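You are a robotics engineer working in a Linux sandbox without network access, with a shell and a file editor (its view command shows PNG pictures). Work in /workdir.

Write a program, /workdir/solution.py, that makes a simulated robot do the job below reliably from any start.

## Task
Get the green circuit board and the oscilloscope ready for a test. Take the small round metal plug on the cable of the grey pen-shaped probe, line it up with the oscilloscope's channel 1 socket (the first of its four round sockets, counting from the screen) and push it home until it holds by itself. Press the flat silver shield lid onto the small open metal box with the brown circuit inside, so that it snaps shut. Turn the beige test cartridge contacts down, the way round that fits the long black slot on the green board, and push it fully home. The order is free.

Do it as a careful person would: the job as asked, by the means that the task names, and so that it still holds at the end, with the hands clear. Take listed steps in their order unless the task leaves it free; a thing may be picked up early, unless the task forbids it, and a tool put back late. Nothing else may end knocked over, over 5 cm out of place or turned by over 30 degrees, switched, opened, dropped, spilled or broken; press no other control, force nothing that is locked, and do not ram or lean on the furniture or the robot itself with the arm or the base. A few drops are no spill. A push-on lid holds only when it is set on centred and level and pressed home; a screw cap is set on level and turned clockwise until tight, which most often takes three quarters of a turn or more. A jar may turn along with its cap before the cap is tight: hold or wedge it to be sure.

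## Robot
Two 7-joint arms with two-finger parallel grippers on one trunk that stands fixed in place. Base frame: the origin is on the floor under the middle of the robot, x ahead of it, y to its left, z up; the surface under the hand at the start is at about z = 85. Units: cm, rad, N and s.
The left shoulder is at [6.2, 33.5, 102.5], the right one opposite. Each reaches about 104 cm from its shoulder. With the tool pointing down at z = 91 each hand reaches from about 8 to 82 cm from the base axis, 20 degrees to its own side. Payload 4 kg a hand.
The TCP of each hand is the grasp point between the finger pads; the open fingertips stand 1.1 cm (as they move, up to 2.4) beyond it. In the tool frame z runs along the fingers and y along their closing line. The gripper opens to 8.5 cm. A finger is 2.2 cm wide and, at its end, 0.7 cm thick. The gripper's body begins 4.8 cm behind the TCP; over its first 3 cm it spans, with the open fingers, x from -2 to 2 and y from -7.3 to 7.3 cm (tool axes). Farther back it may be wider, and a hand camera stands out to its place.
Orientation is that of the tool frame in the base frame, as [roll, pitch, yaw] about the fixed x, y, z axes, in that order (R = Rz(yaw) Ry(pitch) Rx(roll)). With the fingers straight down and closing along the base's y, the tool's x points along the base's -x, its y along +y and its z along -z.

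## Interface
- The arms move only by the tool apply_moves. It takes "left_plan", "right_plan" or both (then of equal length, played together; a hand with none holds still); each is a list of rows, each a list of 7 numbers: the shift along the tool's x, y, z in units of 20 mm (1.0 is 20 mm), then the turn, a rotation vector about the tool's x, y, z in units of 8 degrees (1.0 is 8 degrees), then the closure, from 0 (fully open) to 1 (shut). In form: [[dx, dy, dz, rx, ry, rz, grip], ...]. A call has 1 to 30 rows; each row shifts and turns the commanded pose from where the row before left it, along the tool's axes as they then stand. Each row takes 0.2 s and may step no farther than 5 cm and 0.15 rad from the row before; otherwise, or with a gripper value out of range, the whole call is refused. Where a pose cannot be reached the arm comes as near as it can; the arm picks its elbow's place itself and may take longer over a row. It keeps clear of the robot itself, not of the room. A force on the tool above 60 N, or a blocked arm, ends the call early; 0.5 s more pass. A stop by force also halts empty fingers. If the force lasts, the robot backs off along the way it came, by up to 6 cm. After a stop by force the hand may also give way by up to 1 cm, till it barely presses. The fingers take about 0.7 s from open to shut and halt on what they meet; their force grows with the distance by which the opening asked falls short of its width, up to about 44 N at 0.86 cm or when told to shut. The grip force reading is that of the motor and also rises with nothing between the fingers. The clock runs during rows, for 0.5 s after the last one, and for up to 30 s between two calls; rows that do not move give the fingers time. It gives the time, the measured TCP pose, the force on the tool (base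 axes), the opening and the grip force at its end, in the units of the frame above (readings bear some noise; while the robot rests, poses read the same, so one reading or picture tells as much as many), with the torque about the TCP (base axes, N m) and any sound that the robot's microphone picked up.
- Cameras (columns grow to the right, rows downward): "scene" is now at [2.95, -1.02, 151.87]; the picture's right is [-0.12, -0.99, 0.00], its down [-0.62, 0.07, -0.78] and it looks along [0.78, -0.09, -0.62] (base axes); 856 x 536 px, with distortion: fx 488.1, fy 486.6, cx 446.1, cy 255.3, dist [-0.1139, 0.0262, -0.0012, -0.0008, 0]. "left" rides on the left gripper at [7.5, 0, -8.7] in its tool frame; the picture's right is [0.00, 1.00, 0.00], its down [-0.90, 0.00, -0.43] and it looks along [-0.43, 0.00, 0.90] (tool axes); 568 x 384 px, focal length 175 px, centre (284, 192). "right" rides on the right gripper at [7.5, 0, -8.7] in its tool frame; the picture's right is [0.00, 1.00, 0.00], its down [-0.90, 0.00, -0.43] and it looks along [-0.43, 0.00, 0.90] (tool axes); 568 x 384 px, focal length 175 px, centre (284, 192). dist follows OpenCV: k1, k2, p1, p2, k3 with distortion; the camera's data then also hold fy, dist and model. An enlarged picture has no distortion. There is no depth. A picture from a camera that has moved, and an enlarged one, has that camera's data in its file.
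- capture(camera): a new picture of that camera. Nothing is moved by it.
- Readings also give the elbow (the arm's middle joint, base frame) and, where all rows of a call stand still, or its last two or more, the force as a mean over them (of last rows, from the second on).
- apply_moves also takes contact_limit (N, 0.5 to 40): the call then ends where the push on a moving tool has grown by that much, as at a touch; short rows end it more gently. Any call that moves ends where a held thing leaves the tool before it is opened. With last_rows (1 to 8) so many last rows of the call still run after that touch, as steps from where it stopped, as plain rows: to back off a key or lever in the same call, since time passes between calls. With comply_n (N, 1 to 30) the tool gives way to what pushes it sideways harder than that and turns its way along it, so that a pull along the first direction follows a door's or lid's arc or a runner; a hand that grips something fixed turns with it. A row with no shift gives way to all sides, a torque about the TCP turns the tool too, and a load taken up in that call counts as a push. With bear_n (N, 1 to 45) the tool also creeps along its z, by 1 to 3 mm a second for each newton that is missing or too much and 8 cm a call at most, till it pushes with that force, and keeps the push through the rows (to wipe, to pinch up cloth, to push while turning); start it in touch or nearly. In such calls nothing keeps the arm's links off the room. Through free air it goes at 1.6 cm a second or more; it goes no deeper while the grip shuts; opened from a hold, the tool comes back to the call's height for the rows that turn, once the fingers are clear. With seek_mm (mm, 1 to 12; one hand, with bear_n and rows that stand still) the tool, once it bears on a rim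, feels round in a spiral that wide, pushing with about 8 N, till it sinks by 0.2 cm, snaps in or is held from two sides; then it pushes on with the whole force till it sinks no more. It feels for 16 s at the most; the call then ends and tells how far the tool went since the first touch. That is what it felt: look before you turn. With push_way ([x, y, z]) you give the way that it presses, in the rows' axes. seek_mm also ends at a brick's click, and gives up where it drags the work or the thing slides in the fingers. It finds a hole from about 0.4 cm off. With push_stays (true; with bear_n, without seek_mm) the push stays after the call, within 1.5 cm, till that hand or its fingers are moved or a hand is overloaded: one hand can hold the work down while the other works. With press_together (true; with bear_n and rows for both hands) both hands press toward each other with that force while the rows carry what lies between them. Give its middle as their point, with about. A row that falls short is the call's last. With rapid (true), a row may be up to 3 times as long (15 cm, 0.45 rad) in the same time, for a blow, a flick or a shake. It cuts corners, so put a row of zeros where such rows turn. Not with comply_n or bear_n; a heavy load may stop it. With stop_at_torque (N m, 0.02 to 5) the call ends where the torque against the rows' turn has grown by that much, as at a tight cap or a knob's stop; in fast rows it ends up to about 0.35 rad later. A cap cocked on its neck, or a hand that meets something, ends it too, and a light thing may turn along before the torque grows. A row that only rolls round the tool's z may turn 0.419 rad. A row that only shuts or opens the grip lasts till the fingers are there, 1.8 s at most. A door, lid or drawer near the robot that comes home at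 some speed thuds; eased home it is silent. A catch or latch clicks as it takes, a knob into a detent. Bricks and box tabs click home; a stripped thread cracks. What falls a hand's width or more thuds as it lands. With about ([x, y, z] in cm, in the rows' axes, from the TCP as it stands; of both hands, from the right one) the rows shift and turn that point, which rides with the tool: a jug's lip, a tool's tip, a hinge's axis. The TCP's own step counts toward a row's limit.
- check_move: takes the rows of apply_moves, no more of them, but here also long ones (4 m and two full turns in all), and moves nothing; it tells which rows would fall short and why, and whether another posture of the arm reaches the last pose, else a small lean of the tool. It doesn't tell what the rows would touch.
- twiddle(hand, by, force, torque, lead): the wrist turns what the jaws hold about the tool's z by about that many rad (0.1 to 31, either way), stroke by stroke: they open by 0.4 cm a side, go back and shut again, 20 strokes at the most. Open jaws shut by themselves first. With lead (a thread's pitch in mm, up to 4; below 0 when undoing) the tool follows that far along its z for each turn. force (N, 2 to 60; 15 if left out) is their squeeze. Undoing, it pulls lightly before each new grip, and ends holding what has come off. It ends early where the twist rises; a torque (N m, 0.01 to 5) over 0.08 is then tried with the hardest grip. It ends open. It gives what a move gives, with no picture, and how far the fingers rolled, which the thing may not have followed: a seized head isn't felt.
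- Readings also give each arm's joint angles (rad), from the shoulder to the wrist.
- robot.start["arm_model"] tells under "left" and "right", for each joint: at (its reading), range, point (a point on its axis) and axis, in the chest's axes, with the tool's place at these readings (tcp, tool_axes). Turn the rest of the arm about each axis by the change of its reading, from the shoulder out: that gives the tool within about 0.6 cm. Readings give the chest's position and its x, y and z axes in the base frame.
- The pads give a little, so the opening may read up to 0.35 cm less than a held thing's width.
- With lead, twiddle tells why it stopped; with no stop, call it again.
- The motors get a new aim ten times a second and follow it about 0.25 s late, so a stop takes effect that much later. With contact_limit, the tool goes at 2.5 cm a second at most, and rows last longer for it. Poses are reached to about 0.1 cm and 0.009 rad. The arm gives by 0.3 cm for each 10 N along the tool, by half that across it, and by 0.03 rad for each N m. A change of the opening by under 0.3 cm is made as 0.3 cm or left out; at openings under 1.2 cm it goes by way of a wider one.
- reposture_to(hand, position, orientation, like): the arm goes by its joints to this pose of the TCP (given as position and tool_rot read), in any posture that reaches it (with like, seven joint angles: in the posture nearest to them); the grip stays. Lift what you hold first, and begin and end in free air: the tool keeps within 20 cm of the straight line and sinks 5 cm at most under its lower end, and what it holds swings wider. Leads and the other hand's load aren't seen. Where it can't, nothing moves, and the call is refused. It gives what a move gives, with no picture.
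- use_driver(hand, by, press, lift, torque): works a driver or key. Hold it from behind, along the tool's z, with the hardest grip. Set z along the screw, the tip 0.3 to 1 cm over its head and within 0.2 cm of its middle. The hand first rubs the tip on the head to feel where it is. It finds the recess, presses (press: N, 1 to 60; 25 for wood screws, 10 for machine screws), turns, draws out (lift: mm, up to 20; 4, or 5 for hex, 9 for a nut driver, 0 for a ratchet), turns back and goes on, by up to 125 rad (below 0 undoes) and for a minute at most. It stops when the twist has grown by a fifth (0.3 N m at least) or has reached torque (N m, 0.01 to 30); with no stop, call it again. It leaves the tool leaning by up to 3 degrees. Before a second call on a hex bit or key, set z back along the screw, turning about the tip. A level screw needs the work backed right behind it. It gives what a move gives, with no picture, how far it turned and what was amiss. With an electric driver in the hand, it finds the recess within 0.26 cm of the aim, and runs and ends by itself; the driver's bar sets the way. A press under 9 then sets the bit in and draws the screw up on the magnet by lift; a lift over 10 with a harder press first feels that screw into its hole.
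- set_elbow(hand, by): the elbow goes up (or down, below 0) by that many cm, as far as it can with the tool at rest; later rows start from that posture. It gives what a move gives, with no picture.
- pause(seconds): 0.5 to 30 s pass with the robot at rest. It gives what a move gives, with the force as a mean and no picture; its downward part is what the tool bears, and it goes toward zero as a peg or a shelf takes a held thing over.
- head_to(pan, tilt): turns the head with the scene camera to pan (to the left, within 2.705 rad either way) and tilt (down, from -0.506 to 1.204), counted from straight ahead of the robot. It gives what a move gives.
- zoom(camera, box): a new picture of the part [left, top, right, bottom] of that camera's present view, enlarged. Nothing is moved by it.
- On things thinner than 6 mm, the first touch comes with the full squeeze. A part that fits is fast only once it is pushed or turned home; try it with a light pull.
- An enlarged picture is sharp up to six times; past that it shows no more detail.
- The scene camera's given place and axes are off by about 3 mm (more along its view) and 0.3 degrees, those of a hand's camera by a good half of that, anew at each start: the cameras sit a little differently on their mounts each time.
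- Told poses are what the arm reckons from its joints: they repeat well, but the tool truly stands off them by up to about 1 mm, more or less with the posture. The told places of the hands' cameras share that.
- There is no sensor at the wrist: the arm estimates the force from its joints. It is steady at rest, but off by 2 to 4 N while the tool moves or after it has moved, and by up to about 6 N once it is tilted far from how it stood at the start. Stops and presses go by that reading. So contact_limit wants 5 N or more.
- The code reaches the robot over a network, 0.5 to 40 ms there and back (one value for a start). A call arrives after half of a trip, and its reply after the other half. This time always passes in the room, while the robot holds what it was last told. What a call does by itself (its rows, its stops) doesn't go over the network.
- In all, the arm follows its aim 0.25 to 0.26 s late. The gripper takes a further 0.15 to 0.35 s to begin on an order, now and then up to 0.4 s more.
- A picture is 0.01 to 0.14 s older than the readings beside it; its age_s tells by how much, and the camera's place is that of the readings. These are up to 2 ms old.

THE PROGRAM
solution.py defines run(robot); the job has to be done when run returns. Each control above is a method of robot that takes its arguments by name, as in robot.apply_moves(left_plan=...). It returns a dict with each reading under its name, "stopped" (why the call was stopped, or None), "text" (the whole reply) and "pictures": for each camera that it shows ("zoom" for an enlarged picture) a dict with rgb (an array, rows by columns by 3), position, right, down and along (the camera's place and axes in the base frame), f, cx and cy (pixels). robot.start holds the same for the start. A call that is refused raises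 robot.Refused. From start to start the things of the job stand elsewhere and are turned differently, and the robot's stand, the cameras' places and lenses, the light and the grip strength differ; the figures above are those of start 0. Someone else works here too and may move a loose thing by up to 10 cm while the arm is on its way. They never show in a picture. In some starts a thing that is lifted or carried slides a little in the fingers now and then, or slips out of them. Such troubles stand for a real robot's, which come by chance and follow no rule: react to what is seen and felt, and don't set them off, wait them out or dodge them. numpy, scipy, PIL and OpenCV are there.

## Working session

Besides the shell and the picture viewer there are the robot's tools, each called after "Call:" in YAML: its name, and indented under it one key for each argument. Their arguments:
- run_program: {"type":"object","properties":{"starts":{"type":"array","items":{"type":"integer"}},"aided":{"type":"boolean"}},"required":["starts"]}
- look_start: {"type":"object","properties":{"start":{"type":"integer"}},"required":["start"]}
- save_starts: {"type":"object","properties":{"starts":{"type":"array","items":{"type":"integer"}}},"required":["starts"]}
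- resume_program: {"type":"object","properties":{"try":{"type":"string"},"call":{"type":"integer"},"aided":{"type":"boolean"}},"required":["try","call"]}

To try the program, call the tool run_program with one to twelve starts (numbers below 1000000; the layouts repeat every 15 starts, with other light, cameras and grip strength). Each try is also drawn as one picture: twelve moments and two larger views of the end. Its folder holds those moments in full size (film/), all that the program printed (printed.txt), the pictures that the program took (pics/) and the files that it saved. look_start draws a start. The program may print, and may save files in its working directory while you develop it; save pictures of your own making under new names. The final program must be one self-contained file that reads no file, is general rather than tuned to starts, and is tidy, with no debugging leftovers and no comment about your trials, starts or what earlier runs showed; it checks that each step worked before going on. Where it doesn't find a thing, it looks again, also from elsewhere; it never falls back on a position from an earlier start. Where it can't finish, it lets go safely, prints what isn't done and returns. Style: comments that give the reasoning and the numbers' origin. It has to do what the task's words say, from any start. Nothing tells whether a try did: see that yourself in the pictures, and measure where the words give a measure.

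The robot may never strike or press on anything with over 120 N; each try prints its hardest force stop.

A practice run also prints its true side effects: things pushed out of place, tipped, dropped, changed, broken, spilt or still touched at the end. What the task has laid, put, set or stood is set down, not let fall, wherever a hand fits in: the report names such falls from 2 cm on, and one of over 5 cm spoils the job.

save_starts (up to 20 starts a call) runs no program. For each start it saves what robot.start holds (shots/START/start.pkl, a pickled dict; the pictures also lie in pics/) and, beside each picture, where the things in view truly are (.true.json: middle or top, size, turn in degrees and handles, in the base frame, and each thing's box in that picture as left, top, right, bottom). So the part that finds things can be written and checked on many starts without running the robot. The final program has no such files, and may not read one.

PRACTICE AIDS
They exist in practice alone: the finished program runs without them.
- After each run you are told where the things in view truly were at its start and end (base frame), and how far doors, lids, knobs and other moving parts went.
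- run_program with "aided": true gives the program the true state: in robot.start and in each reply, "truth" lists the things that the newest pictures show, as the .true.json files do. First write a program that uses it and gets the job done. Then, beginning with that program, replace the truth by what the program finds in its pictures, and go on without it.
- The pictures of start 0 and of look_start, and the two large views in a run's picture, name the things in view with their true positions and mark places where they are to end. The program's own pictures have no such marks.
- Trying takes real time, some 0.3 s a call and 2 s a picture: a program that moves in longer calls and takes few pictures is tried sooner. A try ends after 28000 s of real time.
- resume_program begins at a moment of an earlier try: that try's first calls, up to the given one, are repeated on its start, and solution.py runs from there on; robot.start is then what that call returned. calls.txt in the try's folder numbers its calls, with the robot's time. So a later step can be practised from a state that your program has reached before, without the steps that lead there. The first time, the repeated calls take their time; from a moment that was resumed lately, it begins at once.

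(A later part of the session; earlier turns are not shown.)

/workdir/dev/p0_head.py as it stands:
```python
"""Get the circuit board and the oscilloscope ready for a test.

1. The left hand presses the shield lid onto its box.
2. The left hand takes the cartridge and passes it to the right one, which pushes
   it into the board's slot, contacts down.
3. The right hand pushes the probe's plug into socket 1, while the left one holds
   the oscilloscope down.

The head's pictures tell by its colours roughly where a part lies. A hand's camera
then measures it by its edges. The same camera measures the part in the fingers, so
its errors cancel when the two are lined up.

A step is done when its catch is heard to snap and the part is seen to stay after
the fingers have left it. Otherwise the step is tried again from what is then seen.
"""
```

View /workdir/view/m.png

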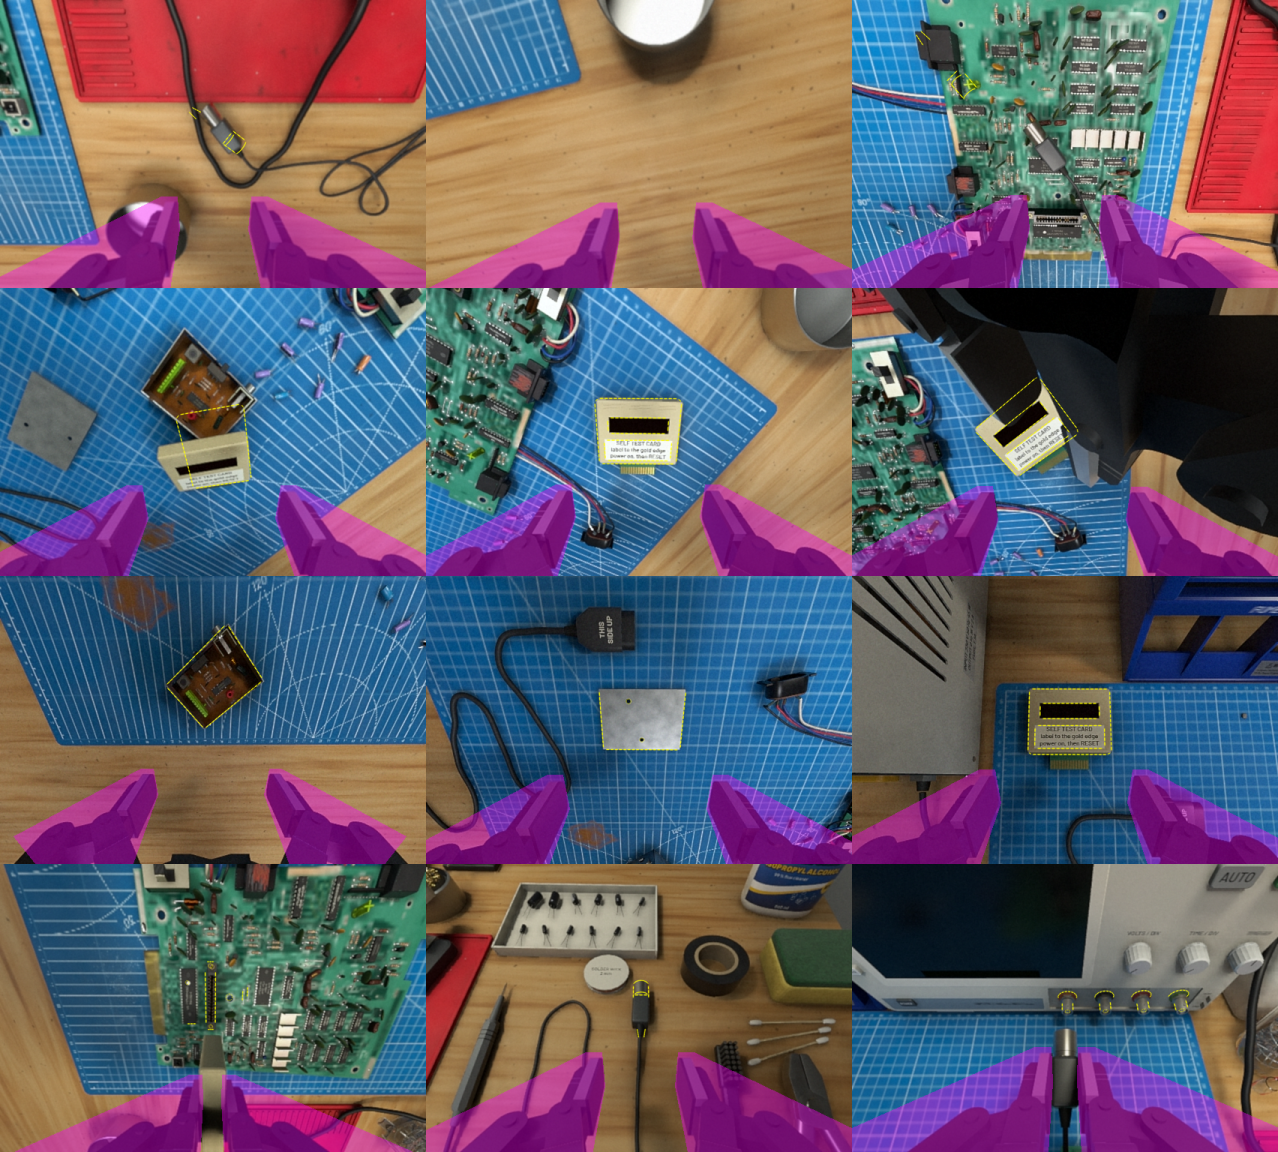

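```bash
cd /workdir; ls; cat dev/mk.sh; wc -l dev/p*.py solution.py
```

```text
dev
pics
runs
shots
solution.py
start0
view
#!/bin/sh
cd /workdir
if [ "$1" = final ]; then cat dev/p0_head.py dev/p1_core.py dev/p2_vision.py dev/p3_job.py > solution.py
else cat dev/p1_core.py dev/p2_vision.py dev/p3_job.py dev/dbg.py $@ > solution.py; fi
python3 -c "import ast;ast.parse(open('solution.py').read())" && wc -l solution.py
    16 dev/p0_head.py
   324 dev/p1_core.py
   269 dev/p1_core_v4.py
   274 dev/p1_core_v6.py
   277 dev/p1_core_v7.py
   311 dev/p1_core_v8.py
   386 dev/p2_vision.py
   313 dev/p2_vision_v4.py
   332 dev/p2_vision_v6.py
   347 dev/p2_vision_v7.py
   379 dev/p2_vision_v8.py
   679 dev/p3_job.py
   408 dev/p3_job_v1.py
   414 dev/p3_job_v2.py
   472 dev/p3_job_v3.py
   475 dev/p3_job_v4.py
   583 dev/p3_job_v5.py
   607 dev/p3_job_v6.py
   643 dev/p3_job_v7.py
   674 dev/p3_job_v8.py
  1405 solution.py
  9588 total
```

```bash
cd /workdir; cat dev/p0_head.py dev/p1_core.py
```

```text
"""Get the circuit board and the oscilloscope ready for a test.

1. The left hand presses the shield lid onto its box.
2. The left hand takes the cartridge and passes it to the right one, which pushes
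   it into the board's slot, contacts down.
3. The right hand pushes the probe's plug into socket 1, while the left one holds
   the oscilloscope down.

The head's pictures tell by its colours roughly where a part lies. A hand's camera
then measures it by its edges. The same camera measures the part in the fingers, so
its errors cancel when the two are lined up.

A step is done when its catch is heard to snap and the part is seen to stay after
the fingers have left it. Otherwise the step is tried again from what is then seen.
"""

import contextlib
import itertools
import re

import cv2
import numpy as np
from numpy.linalg import inv, norm
from scipy.ndimage import gaussian_filter1d, map_coordinates
from scipy.optimize import least_squares
from scipy.spatial.transform import Rotation

# ---------------------------------------------------------------------------
# Geometry. A pose is a 4 x 4 matrix; lengths are in cm, angles in degrees.
# ---------------------------------------------------------------------------

X, Y, Z = np.eye(3)


def shift(*by):
    """The pose that only shifts, by a vector or by its three numbers."""
    pose = np.eye(4)
    pose[:3, 3] = np.hstack(by)
    return pose


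def turn(vector):
    """The pose that only turns, by a rotation vector."""
    pose = np.eye(4)
    pose[:3, :3] = cv2.Rodrigues(np.radians(np.asarray(vector, float)))[0]
    return pose


def axes(x, z):
    """The pose that has these x and z axes."""
    pose = np.eye(4)
    pose[:3, :3] = np.c_[x, np.cross(z, x), z]
    return pose


def place(pose):
    return pose[:3, 3].copy()


def carried(pose, points):
    """Where points lie that are given in the pose's own frame."""
    return np.asarray(points, float) @ pose[:3, :3].T + pose[:3, 3]


def turn_between(a, b):
    """The rotation vector from pose a to pose b, in the axes of a."""
    return np.degrees(Rotation.from_matrix(a[:3, :3].T @ b[:3, :3]).as_rotvec())


def heading(vector):
    return np.degrees(np.arctan2(vector[1], vector[0]))


def wrapped(angle):
    return (angle + 180) % 360 - 180


def tilt(pose):
    """How far its z axis is off the vertical, whichever way up."""
    return np.degrees(np.arccos(min(abs(pose[2, 2]), 1)))


def face_up(pose):
    return pose if pose[2, 2] > 0 else pose @ turn(180 * X)


def levelled(pose):
    """The same pose without its tilt, and the same way up."""
    return shift(place(pose)) @ turn(heading(pose[:, 0]) * Z) @ inv(face_up(pose)) @ pose


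def over(pose, x, y):
    """The same pose over another place of the bench."""
    return shift(x - pose[0, 3], y - pose[1, 3], 0) @ pose


def tool(yaw=0.0, lean=0.0):
    """Fingers down, the camera on the side `yaw`; then the fingers swing toward that side."""
    return turn(yaw * Z) @ axes(X, -Z) @ turn(lean * Y)


# ---------------------------------------------------------------------------
# Pictures
# ---------------------------------------------------------------------------

class View:
    """An undistorted picture with the pose of its camera (right, down, along)."""

    def __init__(self, picture, pose=None):
        if pose is None:
            pose = shift(picture["position"])
            pose[:3, :3] = np.c_[picture["right"], picture["down"], picture["along"]]
        self.pose = pose
        self.rgb = np.asarray(picture["rgb"], np.float32)
        # A fourth layer is high on bare metal, and low on mat, wood and board alike.
        self.layers = np.dstack([self.rgb, self.rgb.min(2) - 0.5 * self.rgb.max(2)])
        smooth = cv2.GaussianBlur(self.rgb, (0, 0), 0.7)   # against the grain
        self.hsv = cv2.cvtColor(smooth / 255, cv2.COLOR_RGB2HSV).clip(0, (360, 1, 1))
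        self.f = picture["f"]
        self.centre = np.array([picture["cx"], picture["cy"]], float)

    def depth(self, points):
        return (points - self.pose[:3, 3]) @ self.pose[:3, 2]

    def pixels(self, points):
        """Array indices (column, row); the camera counts from the pixels' corners."""
        local = (points - self.pose[:3, 3]) @ self.pose[:3, :3]
        return self.centre - 0.5 + self.f * local[..., :2] / np.maximum(local[..., 2:], 0.1)

    def inset(self, pixels):
        """How many pixels inside the picture's border they lie; 0 outside it."""
        return np.minimum(pixels, np.array(self.rgb.shape[1::-1]) - 1 - pixels).min(-1).clip(0)

    def blank(self, corners):
        """Give what a body with these corners hides no colour at all."""
        cv2.fillConvexPoly(self.hsv, cv2.convexHull(self.pixels(corners).astype(np.int32)), (0, 0, -1))


# ---------------------------------------------------------------------------
# The robot. Its figures are those of its description and of its arm model.
# ---------------------------------------------------------------------------

TABLE = 85.0                          # the bench top
OPEN = 8.53                           # what the open gripper reads
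PAD_GIVE = 0.35                       # by how much the opening may differ from a held thing's width
ROW_SHIFT, ROW_TURN = 2.0, 8.0        # the units of a row
ROWS_A_CALL = 30
MOST_ZOOM = 6
HAND_PICTURE = np.array([568, 384])
HAND_FOCAL = 175.0
HAND_CAMERA = shift(7.5, 0, -8.7) @ turn(-25.51 * Y) @ axes(Y, Z)   # in the tool's frame
WRIST = 30.95                         # from the TCP back to the wrist's joint
ARM = 73.4                            # from the shoulder to that joint, stretched


class Trouble(Exception):
    """A step did not go as it should."""


def fingertips(opening):
    """How far the tips stand beyond the TCP: on 5.7 cm links they swing from 1.15 (open) to 2.45."""
    return 1.15 + 5.26 * (np.sqrt(1 - (0.659 - (OPEN - opening) / 11.43) ** 2) - 0.752)


class Hand:
    """One arm. Rows count from the commanded pose, which `aim` keeps track of."""

    def __init__(self, rig, name, side):
        self.rig, self.name, self.side = rig, name, side
        self.shoulder = np.array([6.2, 33.5 * side, 102.5])
        self.camera = HAND_CAMERA
        self.aim = self.pose
        self.closure = 0.0
        self.load = None       # the part that it holds,
        self.grip = None       # that part's pose in the tool's frame,
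        self.slipped = False   # and whether the robot has felt it leave

    def reading(self, what):
        return self.rig.readings[f"{self.name}_{what}"]

    @property
    def pose(self):
        pose = shift(self.reading("position"))
        pose[:3, :3] = Rotation.from_euler("xyz", self.reading("tool_rot")).as_matrix()
        return pose

    @property
    def force(self):
        return np.array(self.reading("wrist_force"))

    @property
    def width(self):
        """How wide the load is between the pads."""
        return self.load.size[abs(self.grip[1, :3]).argmax()]

    @property
    def holds(self):
        """Whether the load is still between the pads, as far as the hand can feel."""
        return not self.slipped and abs(self.reading("opening") - self.width) <= PAD_GIVE

    def swing_and_yaw(self, pose):
        """Split an orientation into a swing from straight down and a yaw; also give the wrist's twist.

        The last joint is mid-range when the camera faces away from the shoulder
        and ends short of half a turn either way, so the twist counts from there.
        """
        axis = np.cross(-Z, pose[:3, 2])
        swing = axis / max(norm(axis), 1e-9) * np.degrees(np.arctan2(norm(axis), -pose[2, 2]))
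        outward = heading(place(pose) - self.shoulder)
        twist = wrapped(heading((turn(-swing) @ pose)[:3, 0]) - outward)
        return swing, outward + twist, twist

    def stretch(self, pose):
        return norm(carried(pose, -WRIST * Z) - self.shoulder)

    def strain(self, pose):
        """0 with the arm bent to 50 cm and the wrist mid-range, 1 just short of the end of either."""
        return max(abs(self.stretch(pose) - 50) / (ARM - 0.5 - 50), abs(self.swing_and_yaw(pose)[2]) / 175)

    def first_in_reach(self, choices, pose_for=np.asarray):
        """The first choice whose pose leaves the arm 7 % of its room, else the least strained."""
        return min(choices, key=lambda choice: max(self.strain(pose_for(choice)), 0.93))

    def rows_between(self, first, last, step):
        """Rows of up to `step` cm along a straight line, which never wind the wrist past its end."""
        start, end = (np.hstack([*self.swing_and_yaw(pose)[:2], place(pose)]) for pose in (first, last))

        def path(count):
            mixes = np.linspace(start, end, count + 1)
            return [shift(mix[4:]) @ turn(mix[:3]) @ tool(mix[3]) for mix in mixes]

        coarse = path(10)
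        angle = 10 * max(norm(turn_between(a, b)) for a, b in zip(coarse, coarse[1:]))
        # A row may turn 8.6 degrees, or 24 if it only rolls.
        most = 22 if np.delete(abs(end - start), 3).max() < 1e-9 else 7.5
        poses = path(int(max(norm(end[4:] - start[4:]) / step, angle / most)) + 1)
        return [[*place(inv(a) @ b) / ROW_SHIFT, *turn_between(a, b) / ROW_TURN, self.closure]
                for a, b in zip(poses, poses[1:])]

    def rest(self, count=1):
        """Rows that stand still."""
        return [[0, 0, 0, 0, 0, 0, self.closure]] * count

    def play(self, rows, **options):
        """Run the rows; tell why they were stopped, or None."""
        for first in range(0, len(rows), ROWS_A_CALL):
            plan = {f"{self.name}_plan": np.round(rows[first:first + ROWS_A_CALL], 6).tolist()}
            stopped = self.rig.call("apply_moves", **plan, **options)["stopped"]
            if stopped:
                self.aim = self.pose
                self.slipped |= "left the tool" in stopped
                return stopped
        return None

    def push_to(self, goal, step=0.2, via=(), **options):
        """Command a pose that the tool may not get to, as when it presses."""
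        poses = [self.aim, *via, goal]
        rows = [row for first, last in zip(poses, poses[1:]) for row in self.rows_between(first, last, step)]
        self.aim = goal
        return self.play(rows + self.rest(), **options)

    def move(self, goal, step=4.0, **options):
        """Move through free air.

        What is left between the aim and the tool is partly the joints' friction
        (about 1 mm) and partly an error in the tracked aim, so the aim takes over
        most of it, and all of a gap that friction cannot explain.
        """
        stopped = self.push_to(goal, step, **options)
        gap, twist = place(inv(self.aim) @ self.pose), turn_between(self.aim, self.pose)
        share = 0.6 if norm(gap) < 0.25 else 1.0
        self.aim = self.aim @ shift(share * gap) @ turn(share * twist)
        return stopped

    def open_to(self, opening):
        self.closure = float(np.clip(1 - opening / OPEN, 0, 1))
        self.play(self.rest())

    def look(self, points, margin):
        """An enlarged picture that holds some points, with `margin` cm round them."""
        pose = self.pose @ self.camera
        local = carried(inv(pose), points)
        scale = HAND_FOCAL / np.maximum(local[:, 2:], 1)
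        low, high = ((local[:, :2] - margin) * scale).min(0), ((local[:, :2] + margin) * scale).max(0)
        half = HAND_PICTURE / 2 * np.clip(max((high - low) / HAND_PICTURE), 1 / MOST_ZOOM, 1)
        centre = np.clip((HAND_PICTURE + low + high) / 2, half, HAND_PICTURE - half)
        return View(self.rig.zoom(self.name, centre, half), pose)

    def look_round(self, point, margin):
        """A picture in which to search round a point: without the fingers, which look like grey parts."""
        view, opening = self.look([point], margin), self.reading("opening")
        ends = ((1.2, opening / 2, opening / 2 + 0.9, fingertips(opening)), (2, opening / 2, 7.3, -4.8))
        for side in (1, -1):
            view.blank(carried(self.pose, [(x, side * y, z) for half, inner, outer, z in ends
                                           for x in (-half, half) for y in (inner, outer)]))
        return view

    def look_at(self, outline, pose, margin):
        """An enlarged picture of the edges that show on a part."""
        pieces = np.array(outline(place(inv(pose) @ self.pose @ self.camera)), float)
        return self.look(carried(pose, pieces[:, :3]), margin)


class Rig:
    """The robot with its latest readings."""

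    def __init__(self, robot):
        self.robot = robot
        self.readings = robot.start
        self.snapped = False   # a catch snaps as it takes, and pops as it lets go
        head = robot.start["pictures"]["scene"]
        self.head_place = np.array(head["position"])
        self.head_centre = np.array([head["cx"], head["cy"]])
        self.head_half = np.array(head["rgb"].shape[1::-1]) / 2
        self.head_focal = head["f"]
        self.left, self.right = Hand(self, "left", 1), Hand(self, "right", -1)

    def ask(self, control, **arguments):
        try:
            return getattr(self.robot, control)(**arguments)
        except self.robot.Refused as refusal:
            raise Trouble(f"a call was refused: {refusal}") from refusal

    def call(self, control, **arguments):
        """A control that moves something: keep its readings, and listen for the catches."""
        self.readings = self.ask(control, **arguments)
        for sounds in re.findall(r"heard:(.*)", self.readings["text"]):
            for sound in re.findall(r"snap|click|pop", sounds):
                self.snapped = sound != "pop"
        return self.readings

    def zoom(self, camera, centre, half):
        box = [int(round(value)) for value in (*(centre - half), *(centre + half))]
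        return self.ask("zoom", camera=camera, box=box)["pictures"]["zoom"]

    def look(self, pan, dip, span):
        """Turn the head; an enlarged picture that is `span` degrees high."""
        self.call("head_to", pan=float(np.radians(pan)), tilt=float(np.radians(dip)))
        half = self.head_half * self.head_focal * np.tan(np.radians(span / 2)) / self.head_half[1]
        return View(self.zoom("scene", self.head_centre, half))
```

```bash
cd /workdir; cat dev/p2_vision.py
```

```text
# ---------------------------------------------------------------------------
# Measuring: a part's edges are fitted to a picture
# ---------------------------------------------------------------------------
# An edge is a list of short pieces. A piece holds its middle (columns 0-2), half
# its run (3-5), the side on which its mix of the picture's layers is higher (6-8),
# that mix (9-12), and whether it is a thin line instead of a step (13).

RED, BLUE, PALE = np.eye(4)[[0, 2, 3]]
LIGHT, GREEN = np.array([1, 1, 1, 0]) / 3, np.array([-1, 1, 0, 0])
DARK, WARM = -LIGHT, RED - BLUE
ANY = np.zeros(4)   # whatever contrast there is, for edges with a changing background


def edge(start, end, higher, mix, thin=False, piece=0.4):
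    """A straight edge, in pieces about `piece` cm long."""
    start, end = np.array(start, float), np.array(end, float)
    count = max(1, round(norm(end - start) / piece))
    half = (end - start) / count / 2
    return [[*(start + (2 * i + 1) * half), *half, *higher, *mix, thin] for i in range(count)]


def rectangle(centre, size, sign, mix, thin=False):
    """A level rectangle without the last 2 mm to its corners; sign 1 where the inside is higher."""
    pieces = []
    for out, along in ((X, Y), (-X, Y), (Y, X), (-Y, X)):
        middle = np.array(centre) + out * np.r_[size, 0] / 2
        run = along * (np.r_[size, 0] / 2 - 0.2)
        pieces += edge(middle - run, middle + run, -sign * out, mix, thin)
    return pieces


def circle(centre, radius, sign, mix, thin=False, plane=(X, Y), angles=range(0, 360, 45)):
    """Short tangents to a circle; sign 1 where the inside is higher."""
    pieces = []
    for angle in np.radians(angles):
        out = np.cos(angle) * plane[0] + np.sin(angle) * plane[1]
        along = np.cos(angle) * plane[1] - np.sin(angle) * plane[0]
        pieces.append([*(centre + radius * out), *(0.15 * radius * along), *(-sign * out), *mix, thin])
    return pieces


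def rod(eye, start, end, radius, mix, facing=(), taper=0.0, piece=0.4):
    """The two outlines of a round rod as seen from `eye`, or those that face every way of `facing`."""
    along = (end - start) / norm(end - start)
    toward = np.cross(np.cross(along, eye - start), along)
    cosine = min(radius / norm(toward), 1)
    toward /= norm(toward)
    pieces = []
    for side in (1, -1):
        out = cosine * toward + side * np.sqrt(1 - cosine ** 2) * np.cross(along, toward)
        if all(out @ way > 0 for way in facing):
            pieces += edge(start + radius * out, end + (radius - taper) * out, -out, mix, piece=piece)
    return pieces


def block(eye, size, radius, lengths):
    """The outline of a block whose edges are rounded, so each is a quarter of a rod.

    `lengths` are those of the pieces along x, y and z.
    """
    core = np.array(size) / 2 - radius
    pieces = []
    for along, piece in zip((X, Y, Z), lengths):
        first, second = np.roll(along, 1), np.roll(along, 2)
        for facing in itertools.product((first, -first), (second, -second)):
            middle = sum(facing) * core
            pieces += rod(eye, middle - along * core, middle + along * core, radius, ANY, facing, piece=piece)
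    return pieces


def trace(view, pose, pieces, reach):
    """Look across each piece, up to `reach` cm, for its edge.

    Gives which pieces have found one, and for those its normal and its place in the picture.
    """
    middles = carried(pose, pieces[:, :3])
    at = view.pixels(middles)
    run = view.pixels(carried(pose, pieces[:, :3] + pieces[:, 3:6])) - at
    higher = view.pixels(carried(pose, pieces[:, :3] + 0.01 * pieces[:, 6:9])) - at
    normal = run[:, ::-1] * [1, -1] / norm(run, axis=1, keepdims=True)
    normal *= np.sign((normal * higher).sum(1, keepdims=True))

    # The layers every half pixel across each piece, as a mean along it, with 5 pixels to spare for the filters.
    reach = max(reach * view.f / view.depth(middles).mean(), 2.0)
    across = np.arange(-int(2 * reach) - 10, int(2 * reach) + 11) / 2
    grid = (at[:, None, None] + across[:, None, None] * normal[:, None, None]
            + np.linspace(-1, 1, 9)[:, None] * run[:, None, None])
    layers = np.stack([map_coordinates(view.layers[..., i], grid.T[::-1], order=1, mode="nearest").T.mean(2)
                       for i in range(4)], -1)

    # A step shows as a slope, a thin line as a crest.
    slope = 2 * gaussian_filter1d(layers, 2.0, axis=1, order=1)
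    crest = -5 * gaussian_filter1d(layers, 2.5, axis=1, order=2)
    mix = pieces[:, None, 9:13]
    answer = (np.where(pieces[:, 13, None, None] > 0, crest, slope) * mix).sum(2)
    answer = np.where(mix.any(2), answer, norm(slope[..., :3], axis=2) / 1.7)

    # The strongest peak, nearer ones preferred; a parabola through it tells its place between the samples.
    peaks = (answer >= np.roll(answer, 1, 1)) & (answer > np.roll(answer, -1, 1)) & (abs(across) <= reach)
    best = np.where(peaks, answer * (1 - 0.6 * (across / reach) ** 2), -1).argmax(1).clip(1, len(across) - 2)
    rows = np.arange(len(pieces))
    before, top, after = (answer[rows, best + i] for i in (-1, 0, 1))
    offset = across[best] + 0.25 * (before - after) / np.minimum(before - 2 * top + after, -1e-6)
    found = peaks[rows, best] & (top > 1.5) & (view.inset(at) > 5)   # 1.5 grey levels a pixel tops the grain
    return found, normal[found], (at + offset[:, None] * normal)[found]


def fit(view, outline, guess, slack, reach=0.3, frame=None):
    """The pose that lays a part's edges on the picture's, and the share of them that match to 0.3 mm.

    `outline` gives the edges that show from a place in the part's own frame.
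    `slack` tells how far the guess may be off along and about each of its own
    axes, or those of `frame`. In five rounds the search narrows from `reach` to 0.4 mm.
    """
    frame = guess if frame is None else frame
    local = inv(frame) @ guess

    def moved(change):
        return frame @ shift(change[:3]) @ turn(change[3:]) @ local

    def misses(change, middles, normal, seen):
        points = carried(moved(change), middles)
        return ((view.pixels(points) - seen) * normal).sum(1) * view.depth(points) / view.f

    def costs(change, window, traced):
        # Wrong edges count ever less the farther off they are.
        errors = misses(change, *traced) / (window / 2.5)
        return np.r_[errors / np.sqrt(1 + errors ** 2), 0.3 * change / slack]

    change = np.zeros(6)
    for window in np.geomspace(reach, 0.04, 5):
        pieces = np.array(outline(carried(inv(moved(change)), place(view.pose))), float)
        found, normal, seen = trace(view, moved(change), pieces, window)
        traced = pieces[found, :3], normal, seen
        change = least_squares(costs, change, args=(window, traced), x_scale=[1, 1, 1, 20, 20, 20], method="lm").x
    return moved(change), np.sum(abs(misses(change, *traced)) < 0.03) / len(pieces)


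# The parts' edges as seen from `eye`. All sizes were measured from close pictures of the parts.

def finger_edges(eye):
    """The open pads against the wooden bench, in the tool's frame."""
    pieces = []
    for side in (Y, -Y):
        face = side * OPEN / 2
        pieces += edge(face + (-1.11, 0, -2.4), face + (-1.11, 0, 0.4), -X, RED)
        pieces += edge(face + (-0.6, 0, 1.14), face + (0.6, 0, 1.14), Z, RED, piece=0.2)
        for corner, out, mix in (((1.0, 0, 0.92), Z, WARM), ((-1.11, 0, -2.59), -Z, RED)):
            pieces += edge(face + corner + 0.05 * side, face + corner + 0.45 * side, out, mix, piece=0.1)
    return pieces


def lid_edges(eye):
    """From the middle of the top face, x along the length; two holes tell its ends apart.

    Where the skirt shows, its two edges are easily mixed up, so that side is left out.
    """
    sides = [piece for piece in rectangle((0, 0, 0), LID.size[:2], 1, PALE)
             if (piece[:3] - eye) @ piece[6:9] < 0.15 * abs(eye[2])]
    return sides + circle((1.19, -1.8, 0), 0.2, -1, PALE) + circle((0, 1.8, 0), 0.2, -1, PALE)


def box_edges(eye):
    """From the middle of the bright rim, x toward the lime connector."""
    return rectangle((0, 0, 0), BOX.size[:2], 1, LIGHT, thin=True)


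def rim_edges(eye):
    """What shows of the box past the lid held over it: the near side, and 5 mm of those next to it."""
    out = max((X, -X, Y, -Y), key=lambda way: way @ eye)
    pieces = [piece for piece in box_edges(eye) if piece[6:9] @ out < -0.5]
    for side in (np.cross(Z, out), np.cross(out, Z)):
        corner = (out + side) * BOX.size / 2
        pieces += edge(corner - 0.1 * out, corner - 0.5 * out, side, LIGHT, thin=True, piece=0.08)
    return pieces


def cartridge_edges(eye):
    """From the middle of the body, x away from the contacts, z out of the label."""
    if abs(eye[2]) < 3:
        # Edge-on, only the two ends and the crease between them tell where it is: many pieces there.
        crease = np.array([2.815, 3.553 * np.sign(eye[1]), 0])
        return (block(eye, CARTRIDGE.size, 0.22, (0.6, 0.6, 0.1))
                + edge(crease - 0.4 * Z, crease + 0.4 * Z, X, ANY, piece=0.08))
    pieces = block(eye, CARTRIDGE.size, 0.22, (0.4, 0.4, 0.4))
    if eye[2] > 0:   # the dark window and the white label show
        pieces += rectangle((0.81, 0, 0.7), (1.38, 5.18), -1, LIGHT)
        pieces += rectangle((-1.5, 0, 0.7), (2.0, 6.0), 1, BLUE)
    return pieces


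def slot_edges(eye):
    """From the middle of the mouth, y along it, x away from the board's gold edge.

    A chip's dot and end, a hole and two wires beside it tell how far off it is.
    """
    pieces = (circle((-2.165, 1.327, -1.06), 0.157, 1, LIGHT) + circle((1.817, 0, -1.47), 0.296, -1, LIGHT)
              + edge((-2.4, -2.515, -1.06), (-1.5, -2.51, -1.06), -Y, GREEN, piece=0.3)
              + edge((3.11, -0.3, -1.35), (3.1, 0.6, -1.35), X, LIGHT, thin=True, piece=0.3)
              + edge((3.555, 0.05, -1.35), (3.53, 0.95, -1.35), X, LIGHT, thin=True, piece=0.3))
    for side in (X, -X):
        pieces += edge(0.44 * side - 2.2 * Y, 0.44 * side + 2.2 * Y, side, GREEN)
    for end in (Y, -Y):   # the ears with their brass eyelets, unless the housing hides them
        if 2.2 - eye @ end < 0.4 * eye[2]:
            rim = 2.99 * end - (1.53 if eye @ end > 3 else 0.65) * Z
            pieces += circle(2.678 * end - 0.65 * Z, 0.166, 1, RED, thin=True)
            pieces += edge(rim - 0.3 * X, rim + 0.3 * X, end, GREEN, piece=0.2)
    return pieces


def socket_edges(eye):
    """From the mouth of socket 1, x into the panel: the insulators, tubes and rings of all four."""
    pieces = []
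    for mouth in np.arange(4)[:, None] * (0, -3.4, 0.046):
        pieces += circle(mouth, 0.23, 1, LIGHT, plane=(Y, Z))
        pieces += rod(eye, mouth + 0.1 * X, mouth + 0.9 * X, 0.483, ANY)
        pieces += circle(mouth + 1.55 * X, 0.854, 1, ANY, plane=(Y, Z), angles=range(0, 181, 20))
    return pieces


def plug_edges(eye):
    """From the middle of the dark body, x toward the metal barrel with its groove.

    The pads hide the body's sides. The taper of the cable's sleeve tells how far off the plug is.
    """
    return (rod(eye, 1.5 * X, 2.9 * X, 0.71, ANY)
            + circle(2.97 * X, 0.71, 1, ANY, plane=(Y, Z), angles=range(30, 151, 15))
            + circle(1.656 * X, 0.71, 1, DARK, thin=True, plane=(Y, Z), angles=range(45, 136, 15))
            + edge((1.345, -0.6, 0.7), (1.345, 0.6, 0.7), X, LIGHT)
            + rod(eye, -1.7 * X, -2.5 * X, 0.348, DARK, taper=0.125, piece=0.2))


# ---------------------------------------------------------------------------
# Finding: a part's coloured patches are searched for in the bench's plane
# ---------------------------------------------------------------------------
# A patch is a level rectangle in the part's frame: a colour test, its middle, its size.

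def colour(hue=(0, 360), saturation=(0, 1), value=(0, 1), wanted=True):
    """A test on an HSV picture."""
    def test(hsv):
        inside = (hsv[..., 0] - hue[0]) % 360 <= hue[1] - hue[0]
        for channel, (low, high) in ((1, saturation), (2, value)):
            inside &= (low <= hsv[..., channel]) & (hsv[..., channel] <= high)
        return (inside == wanted).astype(np.float32)
    return test


def border(size, test):
    """Four patches just outside a rectangle."""
    x, y = np.array(size) / 2 + 0.3
    return ([(test, (side * x, 0, 0), (0.5, size[1])) for side in (1, -1)]
            + [(test, (0, side * y, 0), (size[0], 0.5)) for side in (1, -1)])


def colour_map(views, test, cells, height, step):
    """How much of each cell of a level grid passes a colour test, blended from all pictures."""
    points = np.dstack([cells, np.full(cells.shape[:2], height)])
    shown = weights = np.zeros(cells.shape[:2])
    for view in views:
        pixels = view.pixels(points).astype(np.float32)
        blur = 0.4 * step * view.f / (view.pose[2, 3] - height + 5)   # to about a cell
        mask = cv2.GaussianBlur(test(view.hsv), (0, 0), blur)
        weight = view.inset(pixels) ** 2   # pictures darken toward their borders
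        shown = shown + weight * cv2.remap(mask, pixels, None, cv2.INTER_LINEAR)
        weights = weights + weight
    return (shown / np.maximum(weights, 1)).astype(np.float32)


def search(views, patches, height, centre, reach, step, yaws, passed=()):
    """The best pose of a part that lies level at some height, and its score.

    The score is the geometric mean of how much of each patch has its colour, so
    a thing has to show them all. Places within 3 cm of those `passed` are left out.
    """
    radius = int(max(norm(np.abs(at[:2]) + np.array(size) / 2) for _, at, size in patches) / step) + 1
    near = step * np.stack(np.mgrid[-radius:radius + 1, -radius:radius + 1], -1)
    counts = (np.array(reach) / step).astype(int) + radius
    cells = np.array(centre)[:2] + step * np.stack(np.mgrid[-counts[0]:counts[0] + 1, -counts[1]:counts[1] + 1], -1)
    maps = [colour_map(views, test, cells, height + at[2], step) for test, at, _ in patches]
    cells = cells[radius:-radius, radius:-radius]
    allowed = np.all([norm(cells - spot[:2], axis=2) > 3 for spot in passed], axis=0)
    found = []
    for yaw in yaws:
        local = near @ turn(yaw * Z)[:2, :2]
        score = 0
        for shown, (_, at, size) in zip(maps, patches):
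            patch = np.clip((np.array(size) / 2 - abs(local - at[:2])) / step + 0.5, 0, 1).prod(2)
            share = cv2.matchTemplate(shown, (patch / patch.sum()).astype(np.float32), cv2.TM_CCORR)
            score = score + np.log(np.maximum(share, 0.01)) / len(maps)
        score = np.exp(score) * allowed
        cell = np.unravel_index(score.argmax(), score.shape)
        found.append((shift(cells[cell], height) @ turn(yaw * Z), score[cell]))
    return max(found, key=lambda one: one[1])


def locate(views, part, centre, reach, fallen, passed=()):
    """Search in steps of 3 mm at every heading, then finely; None if nothing looks like the part.

    One that has fallen may lie on its face or on other things, which are up to
    2.2 cm high, and may look foreshortened, so it need not score as high.
    """
    looks = [(0, part.patches), *(part.fallen_looks if fallen else ())]
    heights = part.height + np.array([0, 1.1, 2.2] if fallen else [0])
    found = []
    for (roll, patches), height in itertools.product(looks, heights):
        pose, _ = search(views, patches, height, centre, reach, 0.3, range(0, 360, 10), passed)
        yaws = heading(pose[:, 0]) + np.arange(-10, 11, 2)
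        pose, score = search(views, patches, height, place(pose), (0.8, 0.8), 0.1, yaws)
        found.append((pose @ turn(roll * X), score))
    pose, score = max(found, key=lambda one: one[1])
    return pose if score >= part.least - (0.12 if fallen else 0) else None


class Part:
    def __init__(self, name, edges, height, least, patches, size=None, fallen_looks=()):
        self.name, self.edges, self.patches = name, edges, patches
        self.height = height               # of its frame when it rests on the bench, or on the 2 mm mat there
        self.least = least                 # the lowest score that counts as found, well under its usual one
        self.size = size                   # along the axes of its frame
        self.fallen_looks = fallen_looks   # other ways in which it may lie: a roll, and its patches then


# The colours are those of the parts in pictures, with room for the light and the cameras' colour cast.
GREY = colour(saturation=(0, 0.27), value=(0.3, 1))
STEEL = colour(saturation=(0, 0.27), value=(0.2, 1))
NICKEL = colour(saturation=(0, 0.42), value=(0.2, 1))
SLATE = colour(saturation=(0, 0.25), value=(0, 0.45))
BLACK = colour(value=(0, 0.22))
COLOURED = colour(saturation=(0.27, 1))
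WOOD_OR_MAT = colour((15, 215), (0.3, 1))
BROWN, NOT_BROWN = (colour((10, 45), (0.6, 1), (0, 0.6), wanted) for wanted in (True, False))
LACQUER, NOT_LACQUER = (colour((130, 180), (0.25, 1), (0.25, 1), wanted) for wanted in (True, False))
BEIGE, NOT_BEIGE = (colour((28, 60), (0.2, 0.47), (0.3, 1), wanted) for wanted in (True, False))
GOLD = colour((35, 65), (0.25, 0.7), (0.3, 1))
SCARLET = colour((-15, 12), (0.35, 1), (0.15, 1))
LIME = colour((60, 110), (0.35, 1), (0.15, 1))
CONTACTS = (colour((35, 170), (0.25, 1)), (-3.7, 0, 0.1), (1.1, 3.3))   # gold on green

LID = Part("lid", lid_edges, height=85.6, least=0.8, size=(7.36, 5.62, 0.4), patches=[
    *[(STEEL, (x, y, 0), (3.5, 2.65)) for x in (-1.8, 1.8) for y in (-1.38, 1.38)],
    *border((7.5, 5.7), COLOURED)])

BOX = Part("box", box_edges, height=87.39, least=0.62, size=(7.11, 5.37, 2.2), patches=[
    (BROWN, (0, 0, 0), (7.0, 5.2)),              # the circuit
    (LIME, (2.57, 0.45, -0.5), (0.45, 3.0)),     # its connector
    (SCARLET, (-0.52, 1.78, -0.7), (0.7, 0.7)),  # its coil
    *border((7.2, 5.4), NOT_BROWN)])

CARTRIDGE = Part("cartridge", cartridge_edges, height=85.9, least=0.7, size=(5.8, 7.2, 1.4), patches=[
    (BEIGE, (2.2, 0, 0.7), (1.3, 7.0)),
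    (BLACK, (0.8, 0, 0.7), (1.4, 5.2)),          # the window
    (GREY, (-1.5, 0, 0.7), (2.0, 6.0)),          # the label
    CONTACTS],
    fallen_looks=[(180, [*[(BEIGE, (x, y, 0.7), (2.7, 3.4)) for x in (-1.4, 1.4) for y in (-1.75, 1.75)],
                         CONTACTS, *border((6.2, 7.6), NOT_BEIGE)])])

SLOT = Part("slot", slot_edges, height=87.17, least=0.68, patches=[
    (NOT_LACQUER, (0, 0, -0.3), (0.9, 5.8)),
    (colour(value=(0, 0.5)), (0, 0, 0), (0.9, 4.4)),
    (SLATE, (-2.1, 0, -1.05), (1.5, 5.0)),       # the chip beside it
    (GOLD, (-5.25, 0, -1.5), (1.1, 7.2)),        # the board's edge
    (LACQUER, (-3.8, 0, -1.5), (1.6, 5.0)),
    (LACQUER, (2.6, 0.5, -1.5), (2.0, 4.0))])

SOCKET = Part("socket", socket_edges, height=88.25, least=0.33, patches=[
    (colour((12, 35), (0.35, 1), (0.2, 1)), (1.4, 0, 0.6), (0.5, 1.2)),   # the rings of sockets 1, 3 and 4
    (SCARLET, (1.4, -6.8, 0.7), (0.5, 1.2)),
    (colour((70, 130), (0.2, 1)), (1.4, -10.2, 0.7), (0.5, 1.2)),
    (colour(value=(0, 0.33)), (1.2, 4, 4.5), (1.0, 6.0)),                 # the screen, next to socket 1
    (GREY, (1.2, -5, 2.2), (0.8, 10.0))])                                 # the panel


def plug_patches(ground):
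    return [(SLATE, (0, 0, 0.6), (2.7, 1.4)),
            (NICKEL, (2.2, 0, 0.5), (1.4, 1.3)),
            (colour(value=(0, 0.3)), (-2.0, 0, 0), (1.2, 0.5)),           # the cable's sleeve
            (ground, (3.6, 0, 0.5), (0.7, 1.4)),                          # free ground ahead and beside
            *[(ground, (1.5, side * 1.2, 0.6), (3.0, 0.4)) for side in (1, -1)],
            *[(ground, (-3.8, side * 0.55, -0.3), (1.6, 0.4)) for side in (1, -1)]]


# Red ground counts only after a fall, for pliers with red handles look much like a plug on it.
PLUG = Part("plug", plug_edges, height=85.73, least=0.82, size=(2.7, 1.48, 1.48),
            patches=plug_patches(WOOD_OR_MAT), fallen_looks=[(0, plug_patches(COLOURED))])
```

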